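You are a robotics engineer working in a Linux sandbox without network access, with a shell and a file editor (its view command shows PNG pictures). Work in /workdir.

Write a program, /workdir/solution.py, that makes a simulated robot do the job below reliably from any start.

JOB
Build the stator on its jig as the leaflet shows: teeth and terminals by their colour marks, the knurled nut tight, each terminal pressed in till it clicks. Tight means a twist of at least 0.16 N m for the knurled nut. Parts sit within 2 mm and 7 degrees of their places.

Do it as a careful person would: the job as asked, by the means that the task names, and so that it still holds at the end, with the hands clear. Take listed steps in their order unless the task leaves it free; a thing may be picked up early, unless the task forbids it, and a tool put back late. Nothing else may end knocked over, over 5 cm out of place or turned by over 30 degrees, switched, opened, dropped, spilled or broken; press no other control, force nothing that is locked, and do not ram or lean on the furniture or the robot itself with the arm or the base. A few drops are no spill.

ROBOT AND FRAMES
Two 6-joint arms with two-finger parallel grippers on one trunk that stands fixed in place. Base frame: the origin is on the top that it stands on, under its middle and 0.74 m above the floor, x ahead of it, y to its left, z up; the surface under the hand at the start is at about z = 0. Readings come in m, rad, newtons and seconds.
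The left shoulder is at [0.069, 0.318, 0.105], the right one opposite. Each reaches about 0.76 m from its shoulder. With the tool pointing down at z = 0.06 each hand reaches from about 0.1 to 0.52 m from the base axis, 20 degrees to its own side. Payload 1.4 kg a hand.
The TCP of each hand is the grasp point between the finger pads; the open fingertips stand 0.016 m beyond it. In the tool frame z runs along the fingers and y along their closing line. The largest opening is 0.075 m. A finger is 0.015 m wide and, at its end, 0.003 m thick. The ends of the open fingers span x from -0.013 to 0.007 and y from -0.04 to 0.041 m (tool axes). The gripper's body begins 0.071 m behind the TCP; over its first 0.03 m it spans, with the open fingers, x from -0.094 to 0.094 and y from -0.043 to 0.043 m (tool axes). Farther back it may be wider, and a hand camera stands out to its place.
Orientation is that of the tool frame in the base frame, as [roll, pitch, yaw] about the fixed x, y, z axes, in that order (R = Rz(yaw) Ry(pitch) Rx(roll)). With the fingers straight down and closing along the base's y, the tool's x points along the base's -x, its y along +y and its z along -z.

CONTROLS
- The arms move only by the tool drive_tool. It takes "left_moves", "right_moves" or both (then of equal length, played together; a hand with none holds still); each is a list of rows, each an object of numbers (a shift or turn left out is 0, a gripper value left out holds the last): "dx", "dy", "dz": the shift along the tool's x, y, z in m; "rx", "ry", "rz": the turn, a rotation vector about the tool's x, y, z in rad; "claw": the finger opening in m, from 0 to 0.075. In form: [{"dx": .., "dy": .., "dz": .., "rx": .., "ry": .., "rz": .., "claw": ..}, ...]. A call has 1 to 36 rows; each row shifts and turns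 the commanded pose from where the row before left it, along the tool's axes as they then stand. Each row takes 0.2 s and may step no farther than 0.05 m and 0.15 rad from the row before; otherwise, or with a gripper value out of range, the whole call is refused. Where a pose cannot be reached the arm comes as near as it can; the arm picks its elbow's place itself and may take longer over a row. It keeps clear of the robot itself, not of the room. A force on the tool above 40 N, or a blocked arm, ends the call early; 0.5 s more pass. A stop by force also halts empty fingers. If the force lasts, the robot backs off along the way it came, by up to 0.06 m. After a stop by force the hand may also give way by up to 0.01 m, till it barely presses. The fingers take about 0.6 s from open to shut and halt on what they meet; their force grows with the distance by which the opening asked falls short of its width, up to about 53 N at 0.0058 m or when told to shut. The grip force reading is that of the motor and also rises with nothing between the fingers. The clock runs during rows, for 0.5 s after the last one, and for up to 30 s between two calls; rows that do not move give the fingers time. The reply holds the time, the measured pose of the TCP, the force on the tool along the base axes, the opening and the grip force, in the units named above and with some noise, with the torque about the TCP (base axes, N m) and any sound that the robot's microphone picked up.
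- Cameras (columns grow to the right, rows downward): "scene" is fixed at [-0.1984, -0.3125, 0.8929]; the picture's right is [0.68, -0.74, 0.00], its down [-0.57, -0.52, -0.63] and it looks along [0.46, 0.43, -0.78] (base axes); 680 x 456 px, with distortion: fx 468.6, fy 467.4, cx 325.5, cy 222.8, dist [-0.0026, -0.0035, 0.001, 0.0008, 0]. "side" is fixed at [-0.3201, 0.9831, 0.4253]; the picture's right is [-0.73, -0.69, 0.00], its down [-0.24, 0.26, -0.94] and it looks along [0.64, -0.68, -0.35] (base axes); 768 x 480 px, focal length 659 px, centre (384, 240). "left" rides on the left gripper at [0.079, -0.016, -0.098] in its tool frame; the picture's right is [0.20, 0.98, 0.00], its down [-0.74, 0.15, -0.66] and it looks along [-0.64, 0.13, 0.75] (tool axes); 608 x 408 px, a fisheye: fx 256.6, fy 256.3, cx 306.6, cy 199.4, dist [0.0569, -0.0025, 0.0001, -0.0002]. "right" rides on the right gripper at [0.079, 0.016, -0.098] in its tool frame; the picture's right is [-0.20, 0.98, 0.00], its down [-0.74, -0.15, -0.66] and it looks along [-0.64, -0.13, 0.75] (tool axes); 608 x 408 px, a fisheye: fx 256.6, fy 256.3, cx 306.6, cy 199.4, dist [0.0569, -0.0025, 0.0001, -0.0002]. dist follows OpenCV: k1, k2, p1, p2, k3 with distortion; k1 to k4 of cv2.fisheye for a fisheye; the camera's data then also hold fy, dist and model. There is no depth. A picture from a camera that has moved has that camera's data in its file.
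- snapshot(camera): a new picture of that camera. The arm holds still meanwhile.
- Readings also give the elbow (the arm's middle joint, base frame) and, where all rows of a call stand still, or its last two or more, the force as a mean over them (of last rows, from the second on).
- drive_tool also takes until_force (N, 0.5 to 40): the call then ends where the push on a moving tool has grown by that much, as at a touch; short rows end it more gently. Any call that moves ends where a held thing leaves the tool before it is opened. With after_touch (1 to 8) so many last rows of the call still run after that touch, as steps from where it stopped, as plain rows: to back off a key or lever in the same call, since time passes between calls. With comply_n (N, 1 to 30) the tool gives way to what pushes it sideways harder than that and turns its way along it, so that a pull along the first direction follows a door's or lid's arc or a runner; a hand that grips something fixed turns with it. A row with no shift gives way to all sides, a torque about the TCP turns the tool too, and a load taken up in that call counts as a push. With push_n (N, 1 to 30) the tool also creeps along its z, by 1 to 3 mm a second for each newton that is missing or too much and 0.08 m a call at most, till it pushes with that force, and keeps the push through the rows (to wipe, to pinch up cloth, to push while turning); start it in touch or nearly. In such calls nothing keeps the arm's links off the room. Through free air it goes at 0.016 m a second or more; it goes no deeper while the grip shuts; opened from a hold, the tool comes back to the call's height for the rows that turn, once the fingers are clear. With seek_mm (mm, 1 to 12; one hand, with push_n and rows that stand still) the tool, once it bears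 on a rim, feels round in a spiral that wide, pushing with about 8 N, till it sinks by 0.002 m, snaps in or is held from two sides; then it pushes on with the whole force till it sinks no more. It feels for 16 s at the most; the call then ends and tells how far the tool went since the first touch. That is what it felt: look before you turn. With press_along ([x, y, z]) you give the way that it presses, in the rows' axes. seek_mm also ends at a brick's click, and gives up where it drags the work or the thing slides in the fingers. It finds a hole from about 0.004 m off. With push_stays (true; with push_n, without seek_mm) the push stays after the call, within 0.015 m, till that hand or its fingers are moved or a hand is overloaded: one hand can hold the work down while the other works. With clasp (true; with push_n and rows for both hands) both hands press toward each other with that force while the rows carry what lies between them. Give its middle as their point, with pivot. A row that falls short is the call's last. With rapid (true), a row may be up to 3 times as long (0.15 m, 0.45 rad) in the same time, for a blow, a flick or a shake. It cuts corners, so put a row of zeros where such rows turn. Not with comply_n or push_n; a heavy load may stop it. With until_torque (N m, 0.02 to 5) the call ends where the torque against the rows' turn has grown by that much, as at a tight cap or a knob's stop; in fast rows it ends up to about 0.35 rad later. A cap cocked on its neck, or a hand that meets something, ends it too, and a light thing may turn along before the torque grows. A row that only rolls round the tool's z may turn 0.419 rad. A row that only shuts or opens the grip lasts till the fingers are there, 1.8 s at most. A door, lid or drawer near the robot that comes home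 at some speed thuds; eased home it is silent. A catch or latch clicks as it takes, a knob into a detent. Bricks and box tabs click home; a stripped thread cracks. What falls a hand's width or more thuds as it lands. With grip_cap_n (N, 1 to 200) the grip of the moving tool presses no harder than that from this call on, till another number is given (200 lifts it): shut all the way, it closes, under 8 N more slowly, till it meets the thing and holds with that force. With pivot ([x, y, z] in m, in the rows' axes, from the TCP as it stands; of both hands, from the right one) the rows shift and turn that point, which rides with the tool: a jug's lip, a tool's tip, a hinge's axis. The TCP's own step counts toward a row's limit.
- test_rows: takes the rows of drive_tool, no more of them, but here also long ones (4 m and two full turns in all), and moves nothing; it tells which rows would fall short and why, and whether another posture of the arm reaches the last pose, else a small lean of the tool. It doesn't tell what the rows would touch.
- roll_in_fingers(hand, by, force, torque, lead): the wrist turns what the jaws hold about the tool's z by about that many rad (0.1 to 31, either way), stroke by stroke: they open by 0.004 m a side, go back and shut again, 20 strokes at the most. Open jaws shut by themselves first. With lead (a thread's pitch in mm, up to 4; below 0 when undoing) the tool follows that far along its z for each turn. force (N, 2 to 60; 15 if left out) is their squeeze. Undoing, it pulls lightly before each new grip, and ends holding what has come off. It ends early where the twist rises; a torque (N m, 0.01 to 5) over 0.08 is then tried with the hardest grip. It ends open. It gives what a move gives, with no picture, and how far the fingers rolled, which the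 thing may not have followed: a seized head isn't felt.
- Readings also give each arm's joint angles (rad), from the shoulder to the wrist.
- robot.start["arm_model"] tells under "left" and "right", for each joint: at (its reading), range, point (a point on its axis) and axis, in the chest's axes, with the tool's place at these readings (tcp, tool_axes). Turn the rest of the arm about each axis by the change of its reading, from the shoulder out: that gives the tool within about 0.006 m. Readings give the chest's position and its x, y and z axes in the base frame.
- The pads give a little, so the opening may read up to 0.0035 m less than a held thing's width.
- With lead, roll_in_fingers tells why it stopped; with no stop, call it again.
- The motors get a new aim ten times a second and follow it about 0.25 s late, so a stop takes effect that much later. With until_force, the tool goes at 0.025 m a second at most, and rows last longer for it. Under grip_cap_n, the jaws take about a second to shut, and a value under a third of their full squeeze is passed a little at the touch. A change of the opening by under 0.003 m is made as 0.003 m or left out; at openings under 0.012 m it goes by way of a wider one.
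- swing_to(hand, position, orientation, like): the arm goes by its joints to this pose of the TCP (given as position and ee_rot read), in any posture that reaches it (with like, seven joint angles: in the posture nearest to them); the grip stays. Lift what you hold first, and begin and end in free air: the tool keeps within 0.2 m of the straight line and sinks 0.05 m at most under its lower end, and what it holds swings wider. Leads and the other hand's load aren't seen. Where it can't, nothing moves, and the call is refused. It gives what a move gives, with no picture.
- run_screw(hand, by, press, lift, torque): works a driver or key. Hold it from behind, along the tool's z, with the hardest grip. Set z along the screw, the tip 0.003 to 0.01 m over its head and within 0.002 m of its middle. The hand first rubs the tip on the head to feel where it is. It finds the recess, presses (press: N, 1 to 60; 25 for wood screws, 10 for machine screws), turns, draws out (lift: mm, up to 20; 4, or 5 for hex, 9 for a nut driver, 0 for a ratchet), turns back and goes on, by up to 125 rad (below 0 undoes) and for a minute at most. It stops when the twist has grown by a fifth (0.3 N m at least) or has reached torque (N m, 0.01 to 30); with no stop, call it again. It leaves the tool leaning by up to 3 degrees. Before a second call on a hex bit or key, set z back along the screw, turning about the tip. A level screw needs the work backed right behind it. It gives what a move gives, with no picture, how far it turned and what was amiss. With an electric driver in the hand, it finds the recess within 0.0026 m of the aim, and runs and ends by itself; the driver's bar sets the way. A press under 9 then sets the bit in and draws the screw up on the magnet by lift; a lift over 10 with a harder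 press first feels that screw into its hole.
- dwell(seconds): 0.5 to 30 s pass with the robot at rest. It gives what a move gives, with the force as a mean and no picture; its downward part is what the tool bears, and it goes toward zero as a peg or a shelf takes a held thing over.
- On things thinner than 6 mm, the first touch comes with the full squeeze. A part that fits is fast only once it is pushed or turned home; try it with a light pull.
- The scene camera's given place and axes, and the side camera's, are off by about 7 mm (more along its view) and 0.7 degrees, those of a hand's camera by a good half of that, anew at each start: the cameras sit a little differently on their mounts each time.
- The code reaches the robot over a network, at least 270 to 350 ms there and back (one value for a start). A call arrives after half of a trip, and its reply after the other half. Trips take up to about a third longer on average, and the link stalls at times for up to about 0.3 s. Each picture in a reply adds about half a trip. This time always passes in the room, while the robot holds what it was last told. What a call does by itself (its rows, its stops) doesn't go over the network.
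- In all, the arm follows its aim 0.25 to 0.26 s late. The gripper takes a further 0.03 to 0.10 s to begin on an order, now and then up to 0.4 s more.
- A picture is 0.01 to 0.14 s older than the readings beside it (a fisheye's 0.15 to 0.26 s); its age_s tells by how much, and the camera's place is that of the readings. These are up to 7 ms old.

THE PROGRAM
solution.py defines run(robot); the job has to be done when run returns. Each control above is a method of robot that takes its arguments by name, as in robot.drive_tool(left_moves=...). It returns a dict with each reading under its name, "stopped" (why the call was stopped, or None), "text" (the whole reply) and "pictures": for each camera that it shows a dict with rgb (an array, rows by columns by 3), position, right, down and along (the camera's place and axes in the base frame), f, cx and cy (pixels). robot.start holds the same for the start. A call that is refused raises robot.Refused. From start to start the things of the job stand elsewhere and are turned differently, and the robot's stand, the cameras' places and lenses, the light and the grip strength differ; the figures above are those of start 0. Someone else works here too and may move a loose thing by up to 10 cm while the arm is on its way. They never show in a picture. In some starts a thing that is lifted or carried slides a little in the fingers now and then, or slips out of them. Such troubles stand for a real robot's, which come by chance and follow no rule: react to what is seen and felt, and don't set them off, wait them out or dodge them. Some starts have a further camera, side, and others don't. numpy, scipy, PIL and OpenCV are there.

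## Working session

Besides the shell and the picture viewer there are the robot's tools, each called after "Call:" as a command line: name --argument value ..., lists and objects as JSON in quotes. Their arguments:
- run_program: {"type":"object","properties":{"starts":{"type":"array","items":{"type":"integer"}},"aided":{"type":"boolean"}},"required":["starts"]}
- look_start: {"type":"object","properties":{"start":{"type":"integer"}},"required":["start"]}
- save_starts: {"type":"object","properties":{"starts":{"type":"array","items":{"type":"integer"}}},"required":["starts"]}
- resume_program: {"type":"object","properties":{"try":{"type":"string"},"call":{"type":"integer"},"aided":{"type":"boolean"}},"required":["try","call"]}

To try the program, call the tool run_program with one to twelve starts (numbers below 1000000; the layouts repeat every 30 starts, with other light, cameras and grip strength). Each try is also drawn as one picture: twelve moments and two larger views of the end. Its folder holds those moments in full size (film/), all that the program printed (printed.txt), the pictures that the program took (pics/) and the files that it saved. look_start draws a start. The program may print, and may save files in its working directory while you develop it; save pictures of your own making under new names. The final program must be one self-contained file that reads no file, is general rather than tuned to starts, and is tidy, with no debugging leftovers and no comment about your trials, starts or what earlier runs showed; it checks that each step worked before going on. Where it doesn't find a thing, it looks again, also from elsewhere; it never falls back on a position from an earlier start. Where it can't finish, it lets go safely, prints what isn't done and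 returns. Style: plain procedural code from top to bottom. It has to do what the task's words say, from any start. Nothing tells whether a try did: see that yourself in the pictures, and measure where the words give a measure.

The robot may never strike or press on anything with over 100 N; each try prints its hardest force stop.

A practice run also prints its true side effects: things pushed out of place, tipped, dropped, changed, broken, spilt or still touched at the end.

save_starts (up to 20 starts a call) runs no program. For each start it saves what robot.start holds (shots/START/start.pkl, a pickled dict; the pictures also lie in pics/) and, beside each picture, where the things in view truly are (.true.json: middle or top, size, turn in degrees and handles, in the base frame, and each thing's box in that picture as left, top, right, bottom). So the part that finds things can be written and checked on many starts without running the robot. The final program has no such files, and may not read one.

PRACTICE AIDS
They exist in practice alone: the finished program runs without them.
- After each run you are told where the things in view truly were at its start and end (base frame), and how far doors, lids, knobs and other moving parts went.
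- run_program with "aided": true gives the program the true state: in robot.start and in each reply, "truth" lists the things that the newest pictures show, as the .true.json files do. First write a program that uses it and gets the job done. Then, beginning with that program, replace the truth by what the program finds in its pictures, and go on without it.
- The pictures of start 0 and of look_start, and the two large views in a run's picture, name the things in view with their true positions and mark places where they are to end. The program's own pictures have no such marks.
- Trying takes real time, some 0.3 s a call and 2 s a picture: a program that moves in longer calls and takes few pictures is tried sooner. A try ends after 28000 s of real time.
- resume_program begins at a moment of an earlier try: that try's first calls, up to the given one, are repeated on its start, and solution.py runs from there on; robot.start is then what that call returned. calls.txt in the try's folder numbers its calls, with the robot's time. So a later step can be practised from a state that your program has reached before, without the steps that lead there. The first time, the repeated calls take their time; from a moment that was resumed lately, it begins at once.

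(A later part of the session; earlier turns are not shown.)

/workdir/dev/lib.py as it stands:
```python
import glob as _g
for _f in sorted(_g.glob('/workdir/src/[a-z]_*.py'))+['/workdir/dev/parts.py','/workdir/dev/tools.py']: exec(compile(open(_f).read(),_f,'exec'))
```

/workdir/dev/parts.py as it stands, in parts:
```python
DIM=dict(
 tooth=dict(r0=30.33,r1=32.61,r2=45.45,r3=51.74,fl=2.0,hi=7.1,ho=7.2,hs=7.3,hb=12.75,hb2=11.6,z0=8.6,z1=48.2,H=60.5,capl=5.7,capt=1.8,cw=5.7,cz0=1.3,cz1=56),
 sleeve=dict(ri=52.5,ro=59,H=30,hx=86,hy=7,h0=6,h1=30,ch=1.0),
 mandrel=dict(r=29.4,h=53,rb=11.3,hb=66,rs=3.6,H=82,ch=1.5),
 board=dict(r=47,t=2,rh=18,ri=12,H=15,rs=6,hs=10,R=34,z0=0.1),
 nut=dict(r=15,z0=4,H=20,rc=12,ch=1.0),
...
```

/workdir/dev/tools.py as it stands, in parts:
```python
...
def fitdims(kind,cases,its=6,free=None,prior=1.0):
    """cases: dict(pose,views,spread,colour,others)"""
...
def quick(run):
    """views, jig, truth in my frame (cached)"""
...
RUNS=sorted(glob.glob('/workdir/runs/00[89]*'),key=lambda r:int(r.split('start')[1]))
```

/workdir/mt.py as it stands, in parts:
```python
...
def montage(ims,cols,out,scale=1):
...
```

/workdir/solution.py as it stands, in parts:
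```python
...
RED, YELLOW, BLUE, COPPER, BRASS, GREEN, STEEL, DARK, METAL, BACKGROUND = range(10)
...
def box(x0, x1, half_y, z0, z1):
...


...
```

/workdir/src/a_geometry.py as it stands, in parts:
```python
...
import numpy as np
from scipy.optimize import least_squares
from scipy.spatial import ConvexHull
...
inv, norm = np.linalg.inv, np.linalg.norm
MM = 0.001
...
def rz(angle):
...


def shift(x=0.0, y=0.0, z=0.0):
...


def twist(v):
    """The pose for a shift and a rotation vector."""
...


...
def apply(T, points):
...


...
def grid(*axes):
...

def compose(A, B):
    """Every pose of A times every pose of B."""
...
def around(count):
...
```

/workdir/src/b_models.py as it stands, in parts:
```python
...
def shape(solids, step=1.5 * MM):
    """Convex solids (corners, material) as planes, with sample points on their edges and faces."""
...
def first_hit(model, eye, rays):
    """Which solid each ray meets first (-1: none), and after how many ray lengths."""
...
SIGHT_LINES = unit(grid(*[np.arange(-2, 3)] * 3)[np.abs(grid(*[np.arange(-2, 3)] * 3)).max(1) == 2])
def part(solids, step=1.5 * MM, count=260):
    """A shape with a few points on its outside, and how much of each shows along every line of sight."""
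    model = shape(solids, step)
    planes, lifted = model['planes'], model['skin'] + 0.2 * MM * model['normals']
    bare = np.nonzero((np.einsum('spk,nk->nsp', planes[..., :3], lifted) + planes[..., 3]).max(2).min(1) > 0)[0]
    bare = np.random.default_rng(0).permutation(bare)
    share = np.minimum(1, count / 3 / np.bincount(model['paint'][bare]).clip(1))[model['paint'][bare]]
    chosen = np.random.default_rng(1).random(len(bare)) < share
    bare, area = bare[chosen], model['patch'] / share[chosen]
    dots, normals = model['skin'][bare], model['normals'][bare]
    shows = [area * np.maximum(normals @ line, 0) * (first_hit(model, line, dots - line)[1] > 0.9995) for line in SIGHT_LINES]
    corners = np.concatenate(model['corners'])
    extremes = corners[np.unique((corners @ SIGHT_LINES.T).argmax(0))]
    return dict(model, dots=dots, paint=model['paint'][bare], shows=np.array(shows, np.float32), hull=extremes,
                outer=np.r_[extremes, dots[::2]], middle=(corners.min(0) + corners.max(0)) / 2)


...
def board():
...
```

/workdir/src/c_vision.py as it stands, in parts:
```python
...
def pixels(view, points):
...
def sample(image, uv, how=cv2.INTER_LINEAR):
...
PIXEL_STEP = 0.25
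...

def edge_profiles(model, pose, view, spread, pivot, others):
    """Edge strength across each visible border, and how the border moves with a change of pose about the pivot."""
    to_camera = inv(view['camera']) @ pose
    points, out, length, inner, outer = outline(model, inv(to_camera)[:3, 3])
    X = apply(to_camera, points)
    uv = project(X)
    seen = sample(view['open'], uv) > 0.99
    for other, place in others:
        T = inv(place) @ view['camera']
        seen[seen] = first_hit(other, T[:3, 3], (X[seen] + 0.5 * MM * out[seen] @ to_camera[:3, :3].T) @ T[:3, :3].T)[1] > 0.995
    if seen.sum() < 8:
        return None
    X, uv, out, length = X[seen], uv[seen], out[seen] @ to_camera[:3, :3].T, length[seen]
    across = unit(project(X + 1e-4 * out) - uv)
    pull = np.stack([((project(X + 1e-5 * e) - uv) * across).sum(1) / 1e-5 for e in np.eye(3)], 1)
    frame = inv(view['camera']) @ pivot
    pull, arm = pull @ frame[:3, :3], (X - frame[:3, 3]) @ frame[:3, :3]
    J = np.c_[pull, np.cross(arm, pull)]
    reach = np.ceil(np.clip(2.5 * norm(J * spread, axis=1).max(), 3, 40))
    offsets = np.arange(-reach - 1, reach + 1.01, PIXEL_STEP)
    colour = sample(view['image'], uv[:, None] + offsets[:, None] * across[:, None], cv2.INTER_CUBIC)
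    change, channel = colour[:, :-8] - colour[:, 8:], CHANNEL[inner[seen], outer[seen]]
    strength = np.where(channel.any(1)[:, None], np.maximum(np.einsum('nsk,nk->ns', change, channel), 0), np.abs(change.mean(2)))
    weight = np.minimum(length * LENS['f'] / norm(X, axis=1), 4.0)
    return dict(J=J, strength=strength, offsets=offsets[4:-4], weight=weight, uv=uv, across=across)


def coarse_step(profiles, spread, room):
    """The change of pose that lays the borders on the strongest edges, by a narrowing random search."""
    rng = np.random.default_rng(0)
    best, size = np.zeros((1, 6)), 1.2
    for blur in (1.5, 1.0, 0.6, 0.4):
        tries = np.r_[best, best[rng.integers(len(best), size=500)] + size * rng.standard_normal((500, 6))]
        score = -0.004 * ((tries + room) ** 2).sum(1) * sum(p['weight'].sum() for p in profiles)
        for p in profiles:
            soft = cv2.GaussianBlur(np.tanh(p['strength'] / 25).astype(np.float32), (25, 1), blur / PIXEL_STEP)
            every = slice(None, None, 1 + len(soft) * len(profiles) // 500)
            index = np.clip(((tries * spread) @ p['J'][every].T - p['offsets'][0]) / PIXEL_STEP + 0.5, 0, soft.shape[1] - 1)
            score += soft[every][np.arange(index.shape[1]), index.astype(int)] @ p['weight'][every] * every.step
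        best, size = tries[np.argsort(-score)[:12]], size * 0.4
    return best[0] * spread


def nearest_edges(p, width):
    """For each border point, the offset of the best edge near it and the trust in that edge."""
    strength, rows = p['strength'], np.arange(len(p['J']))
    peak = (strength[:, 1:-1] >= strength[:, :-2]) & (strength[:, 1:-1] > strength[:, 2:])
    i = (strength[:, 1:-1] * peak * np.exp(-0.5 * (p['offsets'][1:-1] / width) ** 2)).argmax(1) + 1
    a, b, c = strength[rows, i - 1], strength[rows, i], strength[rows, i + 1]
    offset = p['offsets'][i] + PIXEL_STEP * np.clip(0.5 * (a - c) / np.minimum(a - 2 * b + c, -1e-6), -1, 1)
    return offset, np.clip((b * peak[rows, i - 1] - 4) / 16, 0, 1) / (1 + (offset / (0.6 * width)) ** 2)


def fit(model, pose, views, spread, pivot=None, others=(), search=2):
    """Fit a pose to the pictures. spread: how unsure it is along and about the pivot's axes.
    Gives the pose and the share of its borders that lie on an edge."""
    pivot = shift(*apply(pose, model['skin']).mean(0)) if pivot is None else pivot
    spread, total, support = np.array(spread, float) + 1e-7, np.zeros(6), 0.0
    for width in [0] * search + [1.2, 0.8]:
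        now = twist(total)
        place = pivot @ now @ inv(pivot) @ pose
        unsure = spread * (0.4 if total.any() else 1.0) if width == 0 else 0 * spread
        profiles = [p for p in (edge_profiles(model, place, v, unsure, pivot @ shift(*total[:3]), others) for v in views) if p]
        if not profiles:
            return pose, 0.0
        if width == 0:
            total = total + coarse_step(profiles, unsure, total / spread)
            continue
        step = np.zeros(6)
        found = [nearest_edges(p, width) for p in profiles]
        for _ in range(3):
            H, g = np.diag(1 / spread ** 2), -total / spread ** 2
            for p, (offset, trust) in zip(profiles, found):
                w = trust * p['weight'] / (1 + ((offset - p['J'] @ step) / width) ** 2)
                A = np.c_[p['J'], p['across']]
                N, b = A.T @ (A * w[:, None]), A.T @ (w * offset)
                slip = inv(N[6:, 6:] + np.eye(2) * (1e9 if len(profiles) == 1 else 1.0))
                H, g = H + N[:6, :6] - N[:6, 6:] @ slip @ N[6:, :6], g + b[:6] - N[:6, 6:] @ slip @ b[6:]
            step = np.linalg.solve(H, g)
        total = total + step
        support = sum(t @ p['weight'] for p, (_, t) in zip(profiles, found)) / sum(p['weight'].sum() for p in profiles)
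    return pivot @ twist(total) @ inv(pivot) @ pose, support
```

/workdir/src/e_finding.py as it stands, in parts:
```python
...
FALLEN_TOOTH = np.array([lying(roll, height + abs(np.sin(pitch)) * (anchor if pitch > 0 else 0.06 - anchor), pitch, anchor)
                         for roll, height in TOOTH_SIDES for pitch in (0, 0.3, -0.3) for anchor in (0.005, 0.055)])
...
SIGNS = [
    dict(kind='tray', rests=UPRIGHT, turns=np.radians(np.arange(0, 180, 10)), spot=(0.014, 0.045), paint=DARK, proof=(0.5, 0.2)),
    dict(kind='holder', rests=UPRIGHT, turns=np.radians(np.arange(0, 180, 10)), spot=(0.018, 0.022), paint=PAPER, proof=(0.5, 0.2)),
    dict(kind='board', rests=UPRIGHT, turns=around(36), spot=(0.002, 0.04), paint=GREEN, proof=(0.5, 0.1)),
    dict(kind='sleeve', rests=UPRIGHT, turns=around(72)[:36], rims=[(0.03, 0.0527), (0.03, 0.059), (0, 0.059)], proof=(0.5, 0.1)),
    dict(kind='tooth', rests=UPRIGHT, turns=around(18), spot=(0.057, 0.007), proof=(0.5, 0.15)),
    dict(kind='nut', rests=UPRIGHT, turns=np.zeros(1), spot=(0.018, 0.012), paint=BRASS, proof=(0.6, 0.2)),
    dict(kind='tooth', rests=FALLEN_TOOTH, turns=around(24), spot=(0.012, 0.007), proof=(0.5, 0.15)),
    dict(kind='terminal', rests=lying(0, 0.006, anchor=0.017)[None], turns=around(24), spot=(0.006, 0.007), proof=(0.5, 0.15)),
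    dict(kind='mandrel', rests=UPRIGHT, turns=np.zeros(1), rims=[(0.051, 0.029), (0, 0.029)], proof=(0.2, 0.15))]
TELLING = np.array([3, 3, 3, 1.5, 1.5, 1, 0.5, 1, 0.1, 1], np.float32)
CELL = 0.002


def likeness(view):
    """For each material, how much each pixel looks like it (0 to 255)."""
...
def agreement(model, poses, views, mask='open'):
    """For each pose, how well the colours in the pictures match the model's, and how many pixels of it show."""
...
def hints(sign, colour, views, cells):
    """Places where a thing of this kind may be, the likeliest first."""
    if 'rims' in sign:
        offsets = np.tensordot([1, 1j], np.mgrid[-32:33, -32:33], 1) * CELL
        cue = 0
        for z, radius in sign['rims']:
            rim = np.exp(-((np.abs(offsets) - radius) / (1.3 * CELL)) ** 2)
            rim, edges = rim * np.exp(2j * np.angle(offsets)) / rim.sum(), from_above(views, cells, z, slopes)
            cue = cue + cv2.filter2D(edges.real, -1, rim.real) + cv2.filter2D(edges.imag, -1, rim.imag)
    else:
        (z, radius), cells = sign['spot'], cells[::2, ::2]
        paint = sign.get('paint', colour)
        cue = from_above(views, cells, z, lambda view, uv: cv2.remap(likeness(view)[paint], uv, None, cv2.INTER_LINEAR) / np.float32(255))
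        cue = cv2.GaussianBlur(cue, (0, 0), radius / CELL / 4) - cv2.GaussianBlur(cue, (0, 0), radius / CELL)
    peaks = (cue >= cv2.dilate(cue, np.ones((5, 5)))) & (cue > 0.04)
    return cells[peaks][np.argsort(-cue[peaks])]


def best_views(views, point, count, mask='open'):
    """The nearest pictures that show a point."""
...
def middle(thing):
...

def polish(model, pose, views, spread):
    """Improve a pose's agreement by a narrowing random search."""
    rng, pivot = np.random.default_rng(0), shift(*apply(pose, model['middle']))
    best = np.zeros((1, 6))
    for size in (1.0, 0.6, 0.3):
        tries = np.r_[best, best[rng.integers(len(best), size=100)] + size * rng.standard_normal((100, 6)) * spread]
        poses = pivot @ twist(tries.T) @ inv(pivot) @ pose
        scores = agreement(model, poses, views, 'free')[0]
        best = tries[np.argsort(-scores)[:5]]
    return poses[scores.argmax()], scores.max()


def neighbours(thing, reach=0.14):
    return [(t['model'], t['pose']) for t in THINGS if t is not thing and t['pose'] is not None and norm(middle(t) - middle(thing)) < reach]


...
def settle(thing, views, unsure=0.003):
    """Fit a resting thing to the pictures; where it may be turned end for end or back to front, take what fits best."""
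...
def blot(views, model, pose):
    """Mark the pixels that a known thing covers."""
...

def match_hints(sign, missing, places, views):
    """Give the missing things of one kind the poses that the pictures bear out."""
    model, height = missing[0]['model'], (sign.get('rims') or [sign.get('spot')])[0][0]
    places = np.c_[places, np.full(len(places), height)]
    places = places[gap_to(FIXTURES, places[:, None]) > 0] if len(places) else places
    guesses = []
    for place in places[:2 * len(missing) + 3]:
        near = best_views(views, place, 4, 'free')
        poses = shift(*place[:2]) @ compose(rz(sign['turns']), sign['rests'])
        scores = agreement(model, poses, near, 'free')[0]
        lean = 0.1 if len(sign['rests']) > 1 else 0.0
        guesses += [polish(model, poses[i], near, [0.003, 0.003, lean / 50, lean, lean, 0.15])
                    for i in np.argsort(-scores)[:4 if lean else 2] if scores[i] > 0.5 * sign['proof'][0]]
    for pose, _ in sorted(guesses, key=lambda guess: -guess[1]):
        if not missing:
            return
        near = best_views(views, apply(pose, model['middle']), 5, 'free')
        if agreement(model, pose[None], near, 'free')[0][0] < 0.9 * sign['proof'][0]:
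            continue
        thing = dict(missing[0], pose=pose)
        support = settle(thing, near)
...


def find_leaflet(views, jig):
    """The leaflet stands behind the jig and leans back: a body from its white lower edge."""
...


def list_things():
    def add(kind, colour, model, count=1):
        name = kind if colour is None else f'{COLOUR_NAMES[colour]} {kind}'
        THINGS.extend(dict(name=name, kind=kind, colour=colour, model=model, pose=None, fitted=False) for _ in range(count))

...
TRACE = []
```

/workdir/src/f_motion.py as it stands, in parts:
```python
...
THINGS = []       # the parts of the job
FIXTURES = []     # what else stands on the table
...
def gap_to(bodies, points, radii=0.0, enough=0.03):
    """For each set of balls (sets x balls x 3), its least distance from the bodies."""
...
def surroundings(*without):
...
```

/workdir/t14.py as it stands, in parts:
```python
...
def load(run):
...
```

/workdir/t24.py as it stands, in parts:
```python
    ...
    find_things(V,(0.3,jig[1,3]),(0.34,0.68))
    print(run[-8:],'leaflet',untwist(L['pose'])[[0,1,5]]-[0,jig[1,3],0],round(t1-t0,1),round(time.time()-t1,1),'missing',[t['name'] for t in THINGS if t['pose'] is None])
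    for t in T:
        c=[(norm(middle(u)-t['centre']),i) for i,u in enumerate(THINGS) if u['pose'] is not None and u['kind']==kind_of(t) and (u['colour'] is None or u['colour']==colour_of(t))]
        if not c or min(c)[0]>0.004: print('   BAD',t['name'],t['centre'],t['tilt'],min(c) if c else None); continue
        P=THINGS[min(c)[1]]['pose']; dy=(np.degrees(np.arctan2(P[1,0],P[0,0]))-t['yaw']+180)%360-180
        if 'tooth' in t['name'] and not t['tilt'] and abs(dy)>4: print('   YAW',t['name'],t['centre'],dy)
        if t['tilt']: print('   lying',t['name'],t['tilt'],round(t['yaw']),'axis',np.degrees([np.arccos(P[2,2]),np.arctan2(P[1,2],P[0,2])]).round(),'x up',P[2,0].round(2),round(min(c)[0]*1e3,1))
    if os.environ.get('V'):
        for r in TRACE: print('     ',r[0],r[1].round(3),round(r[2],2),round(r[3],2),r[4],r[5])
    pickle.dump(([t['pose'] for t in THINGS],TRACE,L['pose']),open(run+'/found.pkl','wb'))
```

View /workdir/v/h.png

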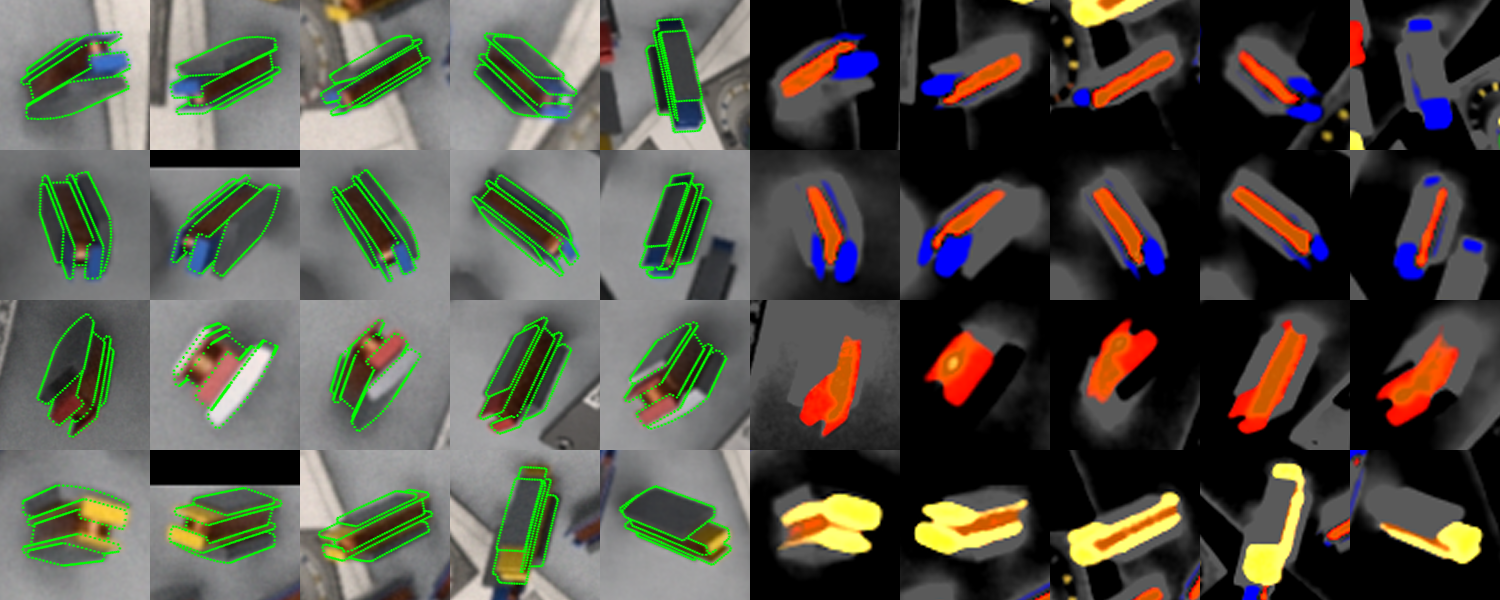

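```bash
cd /workdir && python3 - <<'EOF'
s=open('src/b_models.py').read()
old=s[s.index("    shows = [area"):s.index("    corners = np.concatenate(model['corners'])")]
new='''    shows = []
    for line in SIGHT_LINES:
        alike = [model['material'][first_hit(model, line, dots + 1.2 * MM * aside - line)[0]] == model['paint'][bare]
                 for aside in np.linalg.svd(line[None])[2][[1, 2, 1, 2]] * [[1], [1], [-1], [-1]]]
        shows.append(area * np.maximum(normals @ line, 0) * (first_hit(model, line, dots - line)[1] > 0.9995) * np.mean(alike, 0) ** 3)
'''
s=s.replace(old,new)
open('src/b_models.py','w').write(s)

s=open('src/c_vision.py').read()
s=s.replace("def edge_profiles(model, pose, view, spread, pivot, others):","def edge_profiles(model, pose, view, spread, pivot, others, slip=0.0):")
s=s.replace("colour = sample(view['image'], uv[:, None] +","colour = sample(view['image'], (uv + slip)[:, None] +")
old=s[s.index("def coarse_step"):s.index("def nearest_edges")]
new='''def edge_score(p, moves, blur, most):
    """The edge strength under the borders, for each of several moves of them (in pixels, across each border)."""
    every = slice(None, None, 1 + len(p['J']) // most)
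    soft = cv2.GaussianBlur(np.tanh(p['strength'][every] / 25).astype(np.float32), (25, 1), blur / PIXEL_STEP)
    index = np.clip((moves[0] @ moves[1][every].T - p['offsets'][0]) / PIXEL_STEP + 0.5, 0, soft.shape[1] - 1)
    return soft[np.arange(len(soft)), index.astype(int)] @ p['weight'][every] * every.step


def coarse_step(profiles, spread, room):
    """The change of pose that lays the borders on the strongest edges, by a narrowing random search."""
    rng = np.random.default_rng(0)
    best, size = np.zeros((1, 6)), 1.2
    for blur in (1.5, 1.0, 0.6, 0.4):
        tries = np.r_[best, best[rng.integers(len(best), size=500)] + size * rng.standard_normal((500, 6))]
        score = -0.004 * ((tries + room) ** 2).sum(1) * sum(p['weight'].sum() for p in profiles)
        score += sum(edge_score(p, (tries * spread, p['J']), blur, 500 // len(profiles)) for p in profiles)
        best, size = tries[np.argsort(-score)[:12]], size * 0.4
    return best[0] * spread


def best_slip(p):
    """The small shift in the picture that makes up for that camera's own error."""
    tries = grid(*[np.arange(-2.5, 2.6, 0.5)] * 2)
    return tries[(edge_score(p, (tries, p['across']), 0.6, 200) - 0.004 * p['weight'].sum() * (tries ** 2).sum(1)).argmax()]


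'''
s=s.replace(old,new)
old=s[s.index("def fit("):]
new='''def fit(model, pose, views, spread, pivot=None, others=(), search=2):
    """Fit a pose to the pictures. spread: how unsure it is along and about the pivot's axes.
    Gives the pose and the share of its borders that lie on an edge."""
    pivot = shift(*apply(pose, model['skin']).mean(0)) if pivot is None else pivot
    spread, total, slips = np.array(spread, float) + 1e-7, np.zeros(6), np.zeros((len(views), 2))
    stiffness = 1e9 if len(views) == 1 else 2.0
    for stage in ['search'] * search + ['slip'] * (len(views) > 1) + [1.2, 0.8]:
        place = pivot @ twist(total) @ inv(pivot) @ pose
        unsure = spread * (0.4 if total.any() else 1.0) * (stage == 'search')
        profiles = [edge_profiles(model, place, v, unsure, pivot @ shift(*total[:3]), others, slip) for v, slip in zip(views, slips)]
        profiles, seen = [p for p in profiles if p], [i for i, p in enumerate(profiles) if p]
        if not profiles:
            return pose, 0.0
        if stage == 'search':
            total = total + coarse_step(profiles, unsure, total / spread)
        elif stage == 'slip':
            slips[seen] = [best_slip(p) for p in profiles]
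        else:
            found = [nearest_edges(p, stage) for p in profiles]
            firm, now = np.r_[1 / spread ** 2, np.full(2 * len(seen), stiffness)], np.r_[total, slips[seen].ravel()]
            A = np.c_[np.concatenate([p['J'] for p in profiles]), block_diag(*[p['across'] for p in profiles])]
            offset, trust, weight = np.concatenate([(*f, p['weight']) for f, p in zip(found, profiles)], axis=1)
            step = np.zeros(len(now))
            for _ in range(3):
                w = trust * weight / (1 + ((offset - A @ step) / stage) ** 2)
                step = np.linalg.solve(A.T @ (A * w[:, None]) + np.diag(firm), A.T @ (w * offset) - firm * now)
            total, slips[seen] = (now + step)[:6], (now + step)[6:].reshape(-1, 2)
    return pivot @ twist(total) @ inv(pivot) @ pose, trust @ weight / weight.sum()


'''
s=s.replace(old,new)
open('src/c_vision.py','w').write(s)
s=open('src/a_geometry.py').read()
s=s.replace("from scipy.optimize","from scipy.linalg import block_diag\nfrom scipy.optimize")
open('src/a_geometry.py','w').write(s)

s=open('src/e_finding.py').read()
s=s.replace("""        cue = cv2.GaussianBlur(cue, (0, 0), radius / CELL / 4) - cv2.GaussianBlur(cue, (0, 0), radius / CELL)
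""","""        cue, wide = cv2.GaussianBlur(cue, (0, 0), radius / CELL / 4), int(2.2 * radius / CELL + 3)
        cue = cue - cv2.dilate(cv2.erode(cue, np.ones((wide, wide))), np.ones((wide + 8, wide + 8)))
""")
old=s[s.index("def match_hints"):s.index("def find_leaflet")]
new='''def unlike(poses, scores, count, model):
    """The best few poses that differ clearly from one another."""
    chosen, corners = [], apply(poses, model['hull'] - model['middle'])
    while len(chosen) < count and scores.max() > 0:
        chosen.append(poses[scores.argmax()])
        scores = scores * (norm(corners - corners[scores.argmax()], axis=2).mean(1) > 0.009)
    return chosen


def match_hints(sign, missing, places, views):
    """Give the missing things of one kind the poses that the pictures bear out."""
    model, height = missing[0]['model'], (sign.get('rims') or [sign.get('spot')])[0][0]
    lean = 0.1 if len(sign['rests']) > 1 else 0.0
    places = [p for p in np.c_[places, np.full(len(places), height)][:40] if gap_to(FIXTURES, p[None, None])[0] > 0]
    for place in places[:3 * len(missing) + 4]:
        near = best_views(views, place, 5, 'free')
        poses = shift(*place[:2]) @ compose(rz(sign['turns']), sign['rests'])
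        scores = agreement(model, poses, near[:4], 'free')[0]
        guesses = [polish(model, pose, near[:4], [0.003, 0.003, lean / 50, lean, lean, 0.15])
                   for pose in unlike(poses, scores * (scores > 0.5 * sign['proof'][0]), sign.get('guesses', 1), model)]
        findings = []
        for pose, score in guesses:
            if score > max(sign['proof'][0], 0.8 * max(g[1] for g in guesses)):
                thing = dict(missing[0], pose=pose)
                support = settle(thing, near)
                score = agreement(model, thing['pose'][None], near, 'free')[0][0]
                apart = gap_to(surroundings(), apply(thing['pose'], model['outer'])[None])[0] > -0.004
                TRACE.append((missing[0]['name'], middle(thing), score, support, apart, len(near), np.degrees(np.arctan2(*thing['pose'][[1, 0], 0]))))
                if score > sign['proof'][0] and support > sign['proof'][1] and apart:
                    findings.append((support + 0.4 * score, thing['pose']))
        if findings:
            missing[0]['pose'] = max(findings, key=lambda f: f[0])[1]
            blot(views, model, missing.pop(0)['pose'])
        if not missing:
            return


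'''
s=s.replace(old,new)
s=s.replace("spot=(0.057, 0.007), proof","spot=(0.057, 0.007), guesses=4, proof").replace("spot=(0.012, 0.007), proof","spot=(0.012, 0.007), guesses=6, proof")
open('src/e_finding.py','w').write(s)
s=open('t24.py').read()
s=s.replace("r[4],r[5])","r[4],r[5],round(r[6]))")
open('t24.py','w').write(s)
EOF
export OMP_NUM_THREADS=1 OPENBLAS_NUM_THREADS=1; V=1 python3 t24.py 3
```

```text
8_start3 leaflet [ 0.501  -0.048   0.1047] 4.3 9.2 missing ['board']
   BAD blue wound tooth [0.4035 0.0079 0.01  ] 90 (np.float64(0.06670034284906762), 12)
   BAD connection board [ 0.3988 -0.1641  0.008 ] 0 None
   BAD red terminal [ 0.197  -0.3403  0.006 ] 90 (np.float64(0.0047437414470798776), 4)
      tray [ 0.254 -0.175  0.007] 0.85 0.67 True 5 0
      tray [0.252 0.229 0.008] 0.94 0.69 True 5 0
      holder [ 0.27  -0.319  0.008] 0.72 0.17 True 5 -5
      holder [ 0.265 -0.34   0.009] 0.69 0.62 True 5 -179
      sleeve [0.235 0.486 0.017] 0.93 0.32 True 4 145
      red tooth [0.385 0.092 0.03 ] 0.89 0.46 True 5 -69
      red tooth [0.383 0.095 0.03 ] 0.81 0.18 True 5 105
      red tooth [0.385 0.092 0.03 ] 0.89 0.46 True 5 -69
      red tooth [ 0.122 -0.238  0.031] 0.84 0.22 True 5 11
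      red tooth [ 0.118 -0.239  0.03 ] 0.69 0.16 True 5 -159
      red tooth [ 0.122 -0.238  0.031] 0.9 0.41 True 5 26
      red tooth [0.163 0.016 0.03 ] 0.9 0.43 True 5 -20
      red tooth [0.159 0.017 0.03 ] 0.7 0.19 True 5 163
      red tooth [0.103 0.006 0.03 ] 0.88 0.42 True 5 158
      red tooth [0.107 0.004 0.031] 0.72 0.18 True 5 -20
      yellow tooth [0.149 0.134 0.03 ] 0.89 0.54 True 5 79
      yellow tooth [0.148 0.13  0.03 ] 0.67 0.16 True 5 -97
      yellow tooth [0.393 0.159 0.03 ] 0.89 0.54 True 5 -7
      yellow tooth [0.389 0.16  0.03 ] 0.83 0.34 True 5 174
      yellow tooth [0.39 0.16 0.03] 0.78 0.27 True 5 155
      yellow tooth [0.393 0.159 0.03 ] 0.89 0.49 True 5 -8
      yellow tooth [ 0.431 -0.029  0.03 ] 0.8 0.5 True 5 82
      yellow tooth [ 0.431 -0.032  0.03 ] 0.68 0.25 True 5 -90
      yellow tooth [ 0.431 -0.028  0.029] 0.56 0.19 True 5 -159
      yellow tooth [ 0.052 -0.098  0.031] 0.79 0.51 True 5 -20
      yellow tooth [ 0.052 -0.098  0.031] 0.83 0.47 True 5 -18
      yellow tooth [ 0.052 -0.098  0.031] 0.79 0.42 True 5 -23
      blue tooth [0.388 0.361 0.03 ] 0.72 0.26 True 5 -167
      blue tooth [0.387 0.359 0.03 ] 0.73 0.3 True 5 -122
      blue tooth [0.39  0.362 0.03 ] 0.77 0.5 True 5 56
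      blue tooth [0.391 0.362 0.03 ] 0.78 0.35 True 5 49
      blue tooth [0.377 0.298 0.03 ] 0.57 0.19 True 5 -45
      blue tooth [0.374 0.294 0.03 ] 0.58 0.27 True 5 -174
      blue tooth [0.376 0.296 0.03 ] 0.74 0.54 True 5 93
      blue tooth [0.466 0.021 0.03 ] 0.71 0.44 True 5 -78
      blue tooth [0.465 0.022 0.03 ] 0.51 0.17 True 5 66
      nut [ 0.471 -0.292  0.009] 0.89 0.5 True 5 9
      blue tooth [ 0.389 -0.157  0.006] 0.57 0.18 True 5 -110
      blue tooth [ 0.393 -0.155  0.016] 0.38 0.15 True 5 -110
      blue tooth [ 0.394 -0.155  0.006] 0.72 0.25 True 5 -124
      blue tooth [ 0.394 -0.154  0.011] 0.6 0.15 True 5 -137
      blue tooth [ 0.395 -0.156  0.005] 0.67 0.22 True 5 -117
      blue tooth [ 0.395 -0.153  0.016] 0.57 0.13 True 5 -133
      red terminal [ 0.2   -0.344  0.007] 0.94 0.53 True 5 -45
      yellow terminal [ 0.477 -0.395  0.006] 0.96 0.58 True 4 129
      blue terminal [ 0.414 -0.271  0.006] 0.9 0.53 True 5 127
      mandrel [0.421 0.234 0.041] 0.94 0.61 True 5 -35
```

```bash
cd /workdir && sed -i "s/spot=(0.002, 0.04), paint=GREEN/spot=(0.002, 0.065), paint=GREEN/; s/spot=(0.018, 0.022), paint=PAPER/spot=(0.018, 0.05), paint=PAPER/; s/spot=(0.014, 0.045), paint=DARK/spot=(0.014, 0.06), paint=DARK/" src/e_finding.py && python3 - <<'EOF'
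s=open('/workdir/src/e_finding.py').read()
s=s.replace("""                apart = gap_to(surroundings(), apply(thing['pose'], model['outer'])[None])[0] > -0.004
""","""                outer = apply(thing['pose'], model['outer'])
                apart = min(gap_to(surroundings(), outer[None])[0], outer[:, 2].min()) > -0.004
""")
open('/workdir/src/e_finding.py','w').write(s)
EOF
export OMP_NUM_THREADS=1 OPENBLAS_NUM_THREADS=1; (python3 t24.py 0 1 2 3 4 5 6 7 > /tmp/a.txt & python3 t24.py 8 9 10 11 12 13 14 15 > /tmp/b.txt; wait); cat /tmp/a.txt /tmp/b.txt
```

```text
9_start0 leaflet [0.531  0.012  0.0349] 3.8 7.9 missing []
8_start1 leaflet [ 0.516  -0.048   0.0698] 4.0 7.5 missing []
   BAD yellow wound tooth [0.1601 0.584  0.031 ] 0 (np.float64(0.00504620831299214), 5)
   YAW blue wound tooth [0.1128 0.3578 0.031 ] 20.810814381546038
   BAD stator sleeve [0.2589 0.6463 0.015 ] 0 (np.float64(0.0055136398189272115), 15)
9_start2 leaflet [0.507 0.102 0.   ] 3.4 7.8 missing []
8_start3 leaflet [ 0.501  -0.048   0.1047] 4.2 9.4 missing []
   lying blue wound tooth 90 130 axis [90. 40.] x up 0.26 0.6
   BAD red terminal [ 0.197  -0.3403  0.006 ] 90 (np.float64(0.0047437414470798776), 4)
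8_start4 leaflet [ 0.522   0.024  -0.0349] 3.3 9.3 missing []
   lying blue wound tooth 76 123 axis [  77. -145.] x up 0.13 0.8
   YAW blue wound tooth [ 0.1391 -0.4345  0.031 ] 5.464066683620615
   BAD knurled nut [ 0.4439 -0.5039  0.01  ] 0 (np.float64(0.005010539399119736), 18)
8_start6 leaflet [ 0.468   0.06   -0.0349] 4.0 9.8 missing []
   YAW yellow wound tooth [0.0706 0.1713 0.031 ] 37.153713184672085
   BAD yellow wound tooth [ 0.1282 -0.134   0.011 ] 90 (np.float64(0.31332233971942514), 6)
   lying blue wound tooth 90 -16 axis [ 91. -16.] x up 1.0 1.3
9_start7 leaflet [ 0.468  -0.09    0.0349] 3.6 9.1 missing []
   YAW yellow wound tooth [ 0.3529 -0.0059  0.031 ] -42.34613353544046
   YAW blue wound tooth [ 0.1566 -0.0204  0.031 ] 4.709885355427673
   lying blue wound tooth 90 161 axis [ 91. -19.] x up 1.0 1.7
   BAD connection board [ 0.3432 -0.6918  0.008 ] 0 (np.float64(0.004229023968441195), 17)
   BAD knurled nut [ 0.4441 -0.5221  0.01  ] 0 (np.float64(0.004781079445864157), 18)
9_start8 leaflet [0.516  0.102  0.0349] 3.3 10.7 missing []
   lying yellow wound tooth 90 170 axis [  90. -100.] x up 0.26 2.3
   lying blue wound tooth 67 -91 axis [ 66. -71.] x up -0.9 2.3
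   BAD knurled nut [ 0.4098 -0.3497  0.01  ] 0 (np.float64(0.005596127106362317), 18)
_start10 leaflet [ 0.531   0.102  -0.0349] 3.6 9.3 missing []
   YAW yellow wound tooth [ 0.1414 -0.0743  0.031 ] -25.510988235531272
   BAD blue wound tooth [ 0.083 -0.144  0.031] 0 (np.float64(0.004494342538237507), 12)
   lying red wound tooth 74 -113 axis [74. 67.] x up 0.96 1.2
   BAD knurled nut [ 0.4739 -0.1572  0.01  ] 0 (np.float64(0.005919622805146362), 18)
_start12 leaflet [ 0.519  -0.048  -0.0698] 3.7 8.6 missing []
   lying blue wound tooth 90 77 axis [ 90. 166.] x up 0.28 2.6
_start13 leaflet [0.516  0.03   0.0349] 3.8 10.1 missing []
   lying blue wound tooth 90 165 axis [ 90. -15.] x up 1.0 1.4
   BAD stator sleeve [0.4221 0.4136 0.015 ] 0 (np.float64(0.006381132481751637), 15)
_start14 leaflet [ 0.51   -0.018   0.0349] 3.5 9.7 missing []
   BAD yellow wound tooth [ 0.2759 -0.54    0.031 ] 0 (np.float64(0.00573237824719686), 7)
   lying blue wound tooth 90 -178 axis [91.  2.] x up -1.0 1.4
   BAD connection board [ 0.4782 -0.4216  0.008 ] 0 (np.float64(0.005378414223839991), 17)
   BAD red terminal [ 0.4073 -0.5226  0.006 ] 90 (np.float64(0.007284147265767278), 4)
_start15 leaflet [ 0.519  -0.012  -0.0349] 3.7 8.5 missing []
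   BAD red wound tooth [ 0.3685 -0.6417  0.031 ] 0 (np.float64(0.004101164906105233), 1)
   lying red wound tooth 90 -110 axis [ 90. -20.] x up 0.26 1.2
_start16 leaflet [ 0.513 -0.054  0.   ] 3.7 9.6 missing []
   lying yellow wound tooth 90 133 axis [ 91. 158.] x up 1.0 1.2
_start17 leaflet [ 0.522 -0.078  0.   ] 3.6 9.8 missing ['board']
   BAD red wound tooth [ 0.4851 -0.3516  0.031 ] 0 (np.float64(0.005198632665945533), 0)
   BAD red wound tooth [ 0.1901 -0.4405  0.031 ] 0 (np.float64(0.004182923042875587), 3)
   lying yellow wound tooth 90 -11 axis [90. 80.] x up 0.23 2.2
   YAW blue wound tooth [ 0.1337 -0.0149  0.031 ] 25.74859461548394
   BAD connection board [ 0.4337 -0.105   0.008 ] 0 None
   BAD red terminal [ 0.4193 -0.3299  0.006 ] 90 (np.float64(0.00458084758786618), 4)
_start19 leaflet [ 0.51  -0.018  0.   ] 3.5 11.5 missing []
   BAD yellow wound tooth [ 0.3426 -0.385   0.011 ] 90 (np.float64(0.02385356678371056), 8)
   lying blue wound tooth 90 -74 axis [ 90. 105.] x up -1.0 1.0
   lying red terminal 90 13 axis [  90. -168.] x up -1.0 2.6
```

```bash
cd /workdir && cat > t26.py <<'EOF'
exec(open('dev/lib.py').read())
list_things(); ims=[]
for i,name,p in ((5,'yellow tooth',(0.128,-0.134,0.011)),(15,'yellow tooth',(0.3426,-0.385,0.011)),(14,'board',(0.4337,-0.105,0.008)),(6,'yellow tooth',(0.353,-0.006,0.03))):
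    V,jig,T=quick(RUNS[i]); P,TR,_=pickle.load(open(RUNS[i]+'/found.pkl','rb'))
    print(RUNS[i])
    for r in TR:
        if r[0]==name and (r[1][2]<0.025 or norm(r[1]-p)<0.02): print('     ',r[0],r[1].round(3),round(r[2],2),round(r[3],2),r[4],r[5],round(r[6]))
    for v in best_views(V,np.array(p),5):
        u=pixels(v,np.array(p)); ims.append(cv2.resize(cv2.getRectSubPix(np.clip(v['image'][...,::-1],0,255).astype(np.uint8),(100,100),tuple(map(float,u))),None,fx=2,fy=2,interpolation=cv2.INTER_CUBIC))
    while len(ims)%5: ims.append(ims[0]*0)
montage(ims,10,'v/h.png',0.8)
EOF
python3 t26.py
```

```text
/workdir/runs/008_start6
      yellow tooth [ 0.19  -0.627  0.023] 0.32 0.14 True 5 -148
      yellow tooth [ 0.182 -0.625  0.016] 0.35 0.14 True 5 -146
      yellow tooth [ 0.177 -0.623  0.018] 0.37 0.12 True 5 -164
      yellow tooth [ 0.193 -0.628  0.02 ] 0.52 0.16 True 5 -135
/workdir/runs/009_start19
      yellow tooth [ 0.136 -0.362  0.011] 0.43 0.15 True 5 103
      yellow tooth [ 0.18  -0.388  0.012] 0.42 0.11 True 5 94
      yellow tooth [ 0.15  -0.396  0.01 ] 0.42 0.12 False 5 -143
      yellow tooth [ 0.157 -0.398  0.014] 0.41 0.09 True 5 -62
      yellow tooth [ 0.183 -0.383  0.015] 0.4 0.09 True 5 123
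      yellow tooth [ 0.183 -0.384  0.008] 0.46 0.1 False 5 67
      yellow tooth [ 0.364 -0.38   0.019] 0.75 0.15 True 5 -34
      yellow tooth [ 0.364 -0.378  0.013] 0.74 0.17 False 5 0
      yellow tooth [ 0.369 -0.366  0.023] 0.68 0.16 True 5 178
      yellow tooth [ 0.369 -0.369  0.013] 0.71 0.15 True 5 8
      yellow tooth [ 0.326 -0.372  0.004] 0.8 0.27 False 5 6
      yellow tooth [ 0.369 -0.374  0.01 ] 0.71 0.16 True 5 -26
/workdir/runs/009_start17
      board [ 0.435 -0.105  0.008] 0.5 0.42 True 5 8
/workdir/runs/009_start7
      yellow tooth [ 0.353 -0.008  0.031] 0.67 0.21 True 5 -113
      yellow tooth [ 0.357 -0.006  0.029] 0.65 0.2 True 5 71
      yellow tooth [ 0.354 -0.011  0.03 ] 0.59 0.19 True 5 -157
      yellow tooth [ 0.357 -0.002  0.03 ] 0.45 0.19 True 5 -1
```

View /workdir/v/h.png

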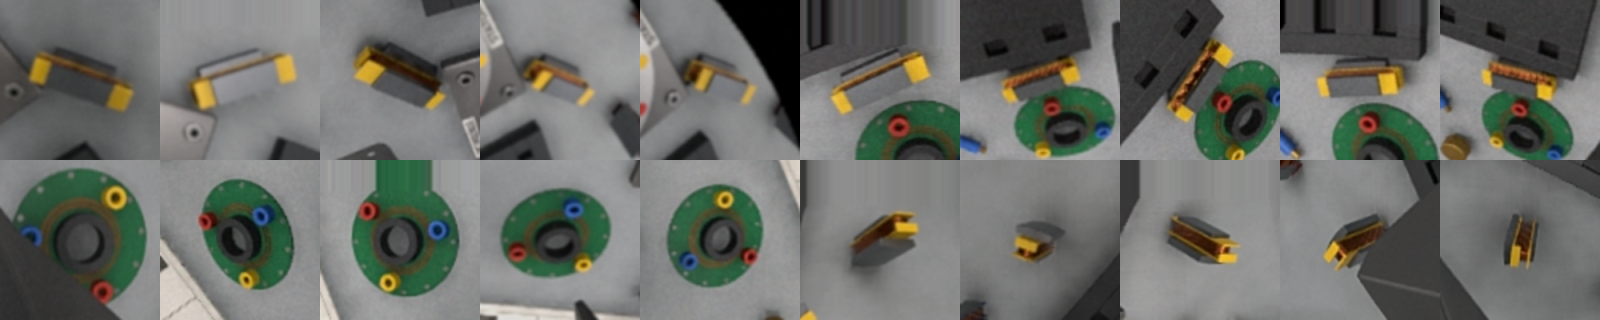

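```bash
cd /workdir && python3 - <<'EOF'
s=open('/workdir/src/e_finding.py').read()
old=s[s.index("def polish"):s.index("def neighbours")]
new='''def gain(model, poses, views):
    """How many pixels each pose explains, less those that speak against it."""
    share, shown = agreement(model, poses, views, 'free')
    return (share - 0.3) * shown


def polish(model, pose, views, spread):
    """Improve a pose's gain by a narrowing random search."""
    rng, pivot = np.random.default_rng(0), shift(*apply(pose, model['middle']))
    best = np.zeros((1, 6))
    for size in (1.0, 0.7, 0.35):
        tries = np.r_[best, best[rng.integers(len(best), size=100)] + size * rng.standard_normal((100, 6)) * spread]
        poses = pivot @ twist(tries.T) @ inv(pivot) @ pose
        gains = gain(model, poses, views)
        best = tries[np.argsort(-gains)[:5]]
    return poses[gains.argmax()]


'''
s=s.replace(old,new)
old=s[s.index("def match_hints"):s.index("def find_leaflet")]
new='''def best_pose_at(sign, thing, place, views):
    """The likeliest pose of a thing at a hinted place and its merit, if the pictures bear it out."""
    model, near = thing['model'], best_views(views, place, 5, 'free')
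    lean = 0.1 if len(sign['rests']) > 1 else 0.0
    spread = np.array([0.003, 0.003, lean / 50, lean, lean, 0.15])
    poses = shift(*place[:2]) @ compose(rz(sign['turns']), sign['rests'])
    if not lean:
        first = polish(model, poses[gain(model, poses, near[:4]).argmax()], near[:4], spread)
        poses = np.r_[poses, shift(*apply(first, model['middle'])[:2]) @ rz(sign['turns']) @ shift(*-model['middle'][:2])]
    guesses = np.array([polish(model, pose, near[:4], spread)
                        for pose in unlike(poses, gain(model, poses, near[:4]), sign.get('guesses', 1), model)]).reshape(-1, 4, 4)
    gains = gain(model, guesses, near) * (agreement(model, guesses, near, 'free')[0] > 0.9 * sign['proof'][0])
    best = (0.0, None)
    for pose in unlike(guesses, gains * (gains > 0.55 * gains.max(initial=0)), 4, model):
        guess = dict(thing, pose=pose)
        support = settle(guess, near)
        share, outer = agreement(model, guess['pose'][None], near, 'free')[0][0], apply(guess['pose'], model['outer'])
        apart = min(gap_to(surroundings(), outer[None])[0], outer[:, 2].min()) > -0.004
        TRACE.append((thing['name'], middle(guess), share, support, apart, len(near), np.degrees(np.arctan2(*guess['pose'][[1, 0], 0]))))
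        if share > sign['proof'][0] and support > sign['proof'][1] and apart and support + 0.4 * share > best[0]:
            best = (support + 0.4 * share, guess['pose'])
    return best


def match_hints(sign, missing, places, views):
    """Give the missing things of one kind their poses: the sure ones at once, the doubtful ones by merit."""
    places = np.c_[places, np.full(len(places), (sign.get('rims') or [sign.get('spot')])[0][0])][:40]
    findings = []
    for place in [p for p in places if gap_to(FIXTURES, p[None, None])[0] > 0][:3 * len(missing) + 5]:
        findings.append(best_pose_at(sign, missing[0], place, views))
        if findings[-1][0] > SURE:
            missing[0].update(zip(('merit', 'pose'), findings.pop()))
            blot(views, missing[0]['model'], missing.pop(0)['pose'])
        if not missing:
            return
    for merit, pose in sorted(findings, key=lambda finding: -finding[0]):
        if missing and merit and agreement(missing[0]['model'], pose[None], views, 'free')[0][0] > 0.8 * sign['proof'][0]:
            missing[0].update(merit=merit, pose=pose)
            blot(views, missing[0]['model'], missing.pop(0)['pose'])


'''
s=s.replace(old,new)
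s=s.replace("while len(chosen) < count and scores.max() > 0","while len(chosen) < count and scores.max(initial=0) > 0")
s=s.replace("CELL = 0.002\n","CELL = 0.002\nSURE = 0.62\n").replace("rests=FALLEN_TOOTH, turns=around(24)","rests=FALLEN_TOOTH, turns=around(36)").replace("guesses=6, proof=(0.5, 0.15)","guesses=8, proof=(0.55, 0.22)").replace("turns=around(18), spot=(0.057, 0.007), guesses=4, proof=(0.5, 0.15)","turns=around(24), spot=(0.057, 0.007), guesses=5, proof=(0.55, 0.18)").replace("spot=(0.006, 0.007), proof=(0.5, 0.15)","spot=(0.006, 0.007), proof=(0.6, 0.22)")
s=s.replace("pose=None, fitted=False","pose=None, merit=0.0, fitted=False")
open('/workdir/src/e_finding.py','w').write(s)
s=open('t24.py').read()
s=s.replace("min(c)[0]>0.004","min(c)[0]>0.008").replace("        if t['tilt']: print","        if t['tilt'] and 0: print").replace("if t['pose'] is None])","if t['pose'] is None],'low',[(t['name'],round(float(t['merit']),2)) for t in THINGS if t['merit']<0.62])")
open('t24.py','w').write(s)
EOF
export OMP_NUM_THREADS=1 OPENBLAS_NUM_THREADS=1; (python3 t24.py 0 1 2 3 4 5 6 7 > /tmp/a.txt & python3 t24.py 8 9 10 11 12 13 14 15 > /tmp/b.txt; wait); cat /tmp/a.txt /tmp/b.txt
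```

```text
9_start0 leaflet [0.531  0.012  0.0349] 3.5 7.2 missing [] low []
8_start1 leaflet [ 0.516  -0.048   0.0698] 3.8 7.2 missing [] low []
9_start2 leaflet [0.507 0.102 0.   ] 3.3 7.1 missing [] low []
   YAW yellow wound tooth [0.1196 0.1638 0.031 ] 9.848542353860495
8_start3 leaflet [ 0.501  -0.048   0.1047] 3.9 8.7 missing [] low []
8_start4 leaflet [ 0.522   0.024  -0.0349] 3.2 8.9 missing [] low []
   YAW blue wound tooth [0.1742 0.0632 0.031 ] -8.8944519686884
8_start6 leaflet [ 0.468   0.06   -0.0349] 3.9 10.6 missing [] low [('holder', 0.47)]
9_start7 leaflet [ 0.468  -0.09    0.0349] 3.5 9.0 missing [] low []
9_start8 leaflet [0.516  0.102  0.0349] 3.4 11.5 missing [] low []
_start10 leaflet [ 0.531   0.102  -0.0349] 3.4 7.7 missing [] low []
_start12 leaflet [ 0.519  -0.048  -0.0698] 3.6 8.0 missing [] low [('yellow tooth', 0.61)]
   YAW yellow wound tooth [ 0.4412 -0.1557  0.031 ] -4.440948316552607
_start13 leaflet [0.516  0.03   0.0349] 3.4 8.4 missing [] low []
_start14 leaflet [ 0.51   -0.018   0.0349] 3.4 8.1 missing [] low []
_start15 leaflet [ 0.519  -0.012  -0.0349] 3.5 8.7 missing [] low []
_start16 leaflet [ 0.513 -0.054  0.   ] 3.5 8.8 missing [] low []
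_start17 leaflet [ 0.522 -0.078  0.   ] 3.7 9.9 missing ['board'] low []
   BAD connection board [ 0.4337 -0.105   0.008 ] 0 None
_start19 leaflet [ 0.51  -0.018  0.   ] 3.6 11.8 missing [] low []
```

```bash
cd /workdir && cat > t27.py <<'EOF'
exec(open('dev/lib.py').read())
list_things()
for i in (14,3,5,8):
    V,jig,T=quick(RUNS[i]); P,TR,_=pickle.load(open(RUNS[i]+'/found.pkl','rb'))
    print([(r[0],round(r[2],2),round(r[3],2),round(r[6])) for r in TR if r[0] in('board','holder')])
    t=[t for t in T if 'board' in t['name']][0]; m=board(); Q=shift(*t['centre'][:2])@rz(np.radians(t['yaw']+90))
    for v in best_views(V,t['centre'],3):
        uv=pixels(v,apply(Q,m['dots'])); c=sample(v['image'],uv); top=m['shows'][SIGHT_LINES[:,2].argmax()]>0
        print(t['yaw'].round(),[(k,np.median(c[top&(m['paint']==k)],0).round(),np.mean(sample(likeness(v)[k],uv)[top&(m['paint']==k)]).round()) for k in (GREEN,DARK)],agreement(m,Q[None],[v])[0])
EOF
python3 t27.py | sed 's/np.float64//g; s/array//g; s/, dtype=float32//g'
cat > t28.py <<'EOF'
exec(open('dev/lib.py').read())
list_things()
DIM['tray']=dict(a=53,b=70,h=14); DIM['holder']=dict(a=19,b=54,h=18)
_old=solids_of
def solids_of(kind,d,c=0): return [(box(-d['a'],d['a'],d['b'],0,d['h']),DARK if kind=='tray' else PAPER)]
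C=dict(tray=[],holder=[])
for run in RUNS[:10]:
    V,jig,T=quick(run); P,TR,_=pickle.load(open(run+'/found.pkl','rb'))
    for t,p in zip(THINGS,P):
        if t['kind'] in C: C[t['kind']].append(dict(pose=shift(*p[:2,3])@rz(np.arctan2(p[1,0],p[0,0])),views=best_views(V,p[:3,3],8),spread=[.003,.003,.0002,.002,.002,.03],anchor=1))
for k in C: fitdims(k,C[k],its=7,prior=0.05)
EOF
python3 t28.py
```

```text
[('holder', (0.73), (0.58), 180), ('board', (0.49), (0.41), 16)]
25.0 [(5, ([52., 61., 56.]), (103.0)), (7, ([51., 51., 51.]), (252.0))] [0.7481]
25.0 [(5, ([37., 88., 56.]), (168.0)), (7, ([48., 51., 49.]), (241.0))] [0.8088]
25.0 [(5, ([44., 94., 60.]), (156.0)), (7, ([53., 55., 53.]), (244.0))] [0.7734]
[('holder', (0.69), (0.61), -179), ('board', (0.73), (0.58), 65)]
-25.0 [(5, ([42., 82., 55.]), (153.0)), (7, ([43., 46., 45.]), (253.0))] [0.708]
-25.0 [(5, ([50., 93., 64.]), (138.0)), (7, ([57., 59., 57.]), (217.0))] [0.7122]
-25.0 [(5, ([45., 93., 64.]), (143.0)), (7, ([49., 52., 52.]), (237.0))] [0.6922]
[('holder', (0.69), (0.06), 42), ('holder', (0.76), (0.03), 45), ('holder', (0.75), (0.01), 89), ('holder', (0.6), (0.04), 148), ('holder', (0.65), (0.08), 29), ('holder', (0.67), (0.2), -11), ('holder', (0.66), (0.11), 168), ('board', (0.76), (0.53), 12)]
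-78.0 [(5, ([47., 80., 51.]), (117.0)), (7, ([46., 47., 46.]), (251.0))] [0.6558]
-78.0 [(5, ([55., 88., 59.]), (134.0)), (7, ([49., 50., 50.]), (249.0))] [0.7763]
-78.0 [(5, ([52., 86., 58.]), (134.0)), (7, ([50., 51., 50.]), (254.0))] [0.7159]
[('holder', (0.55), (0.04), 34), ('holder', (0.55), (0.03), 23), ('holder', (0.83), (0.68), 180), ('board', (0.79), (0.67), 25)]
-65.0 [(5, ([52., 87., 58.]), (154.0)), (7, ([53., 53., 52.]), (245.0))] [0.7062]
-65.0 [(5, ([41., 93., 57.]), (184.0)), (7, ([46., 50., 48.]), (238.0))] [0.7631]
-65.0 [(5, ([38., 88., 54.]), (182.0)), (7, ([40., 48., 43.]), (230.0))] [0.7306]
tray 20 rms 0.464 sup [0.28 0.83] {'a': 54.39, 'b': 68.57, 'h': 11.84}
   sd {'a': 0.03, 'b': 0.03, 'h': 0.11}
holder 10 rms 0.545 sup [0.17 0.6 ] {'a': 19.96, 'b': 54.76, 'h': 15.22}
   sd {'a': 0.04, 'b': 0.07, 'h': 0.17}
```

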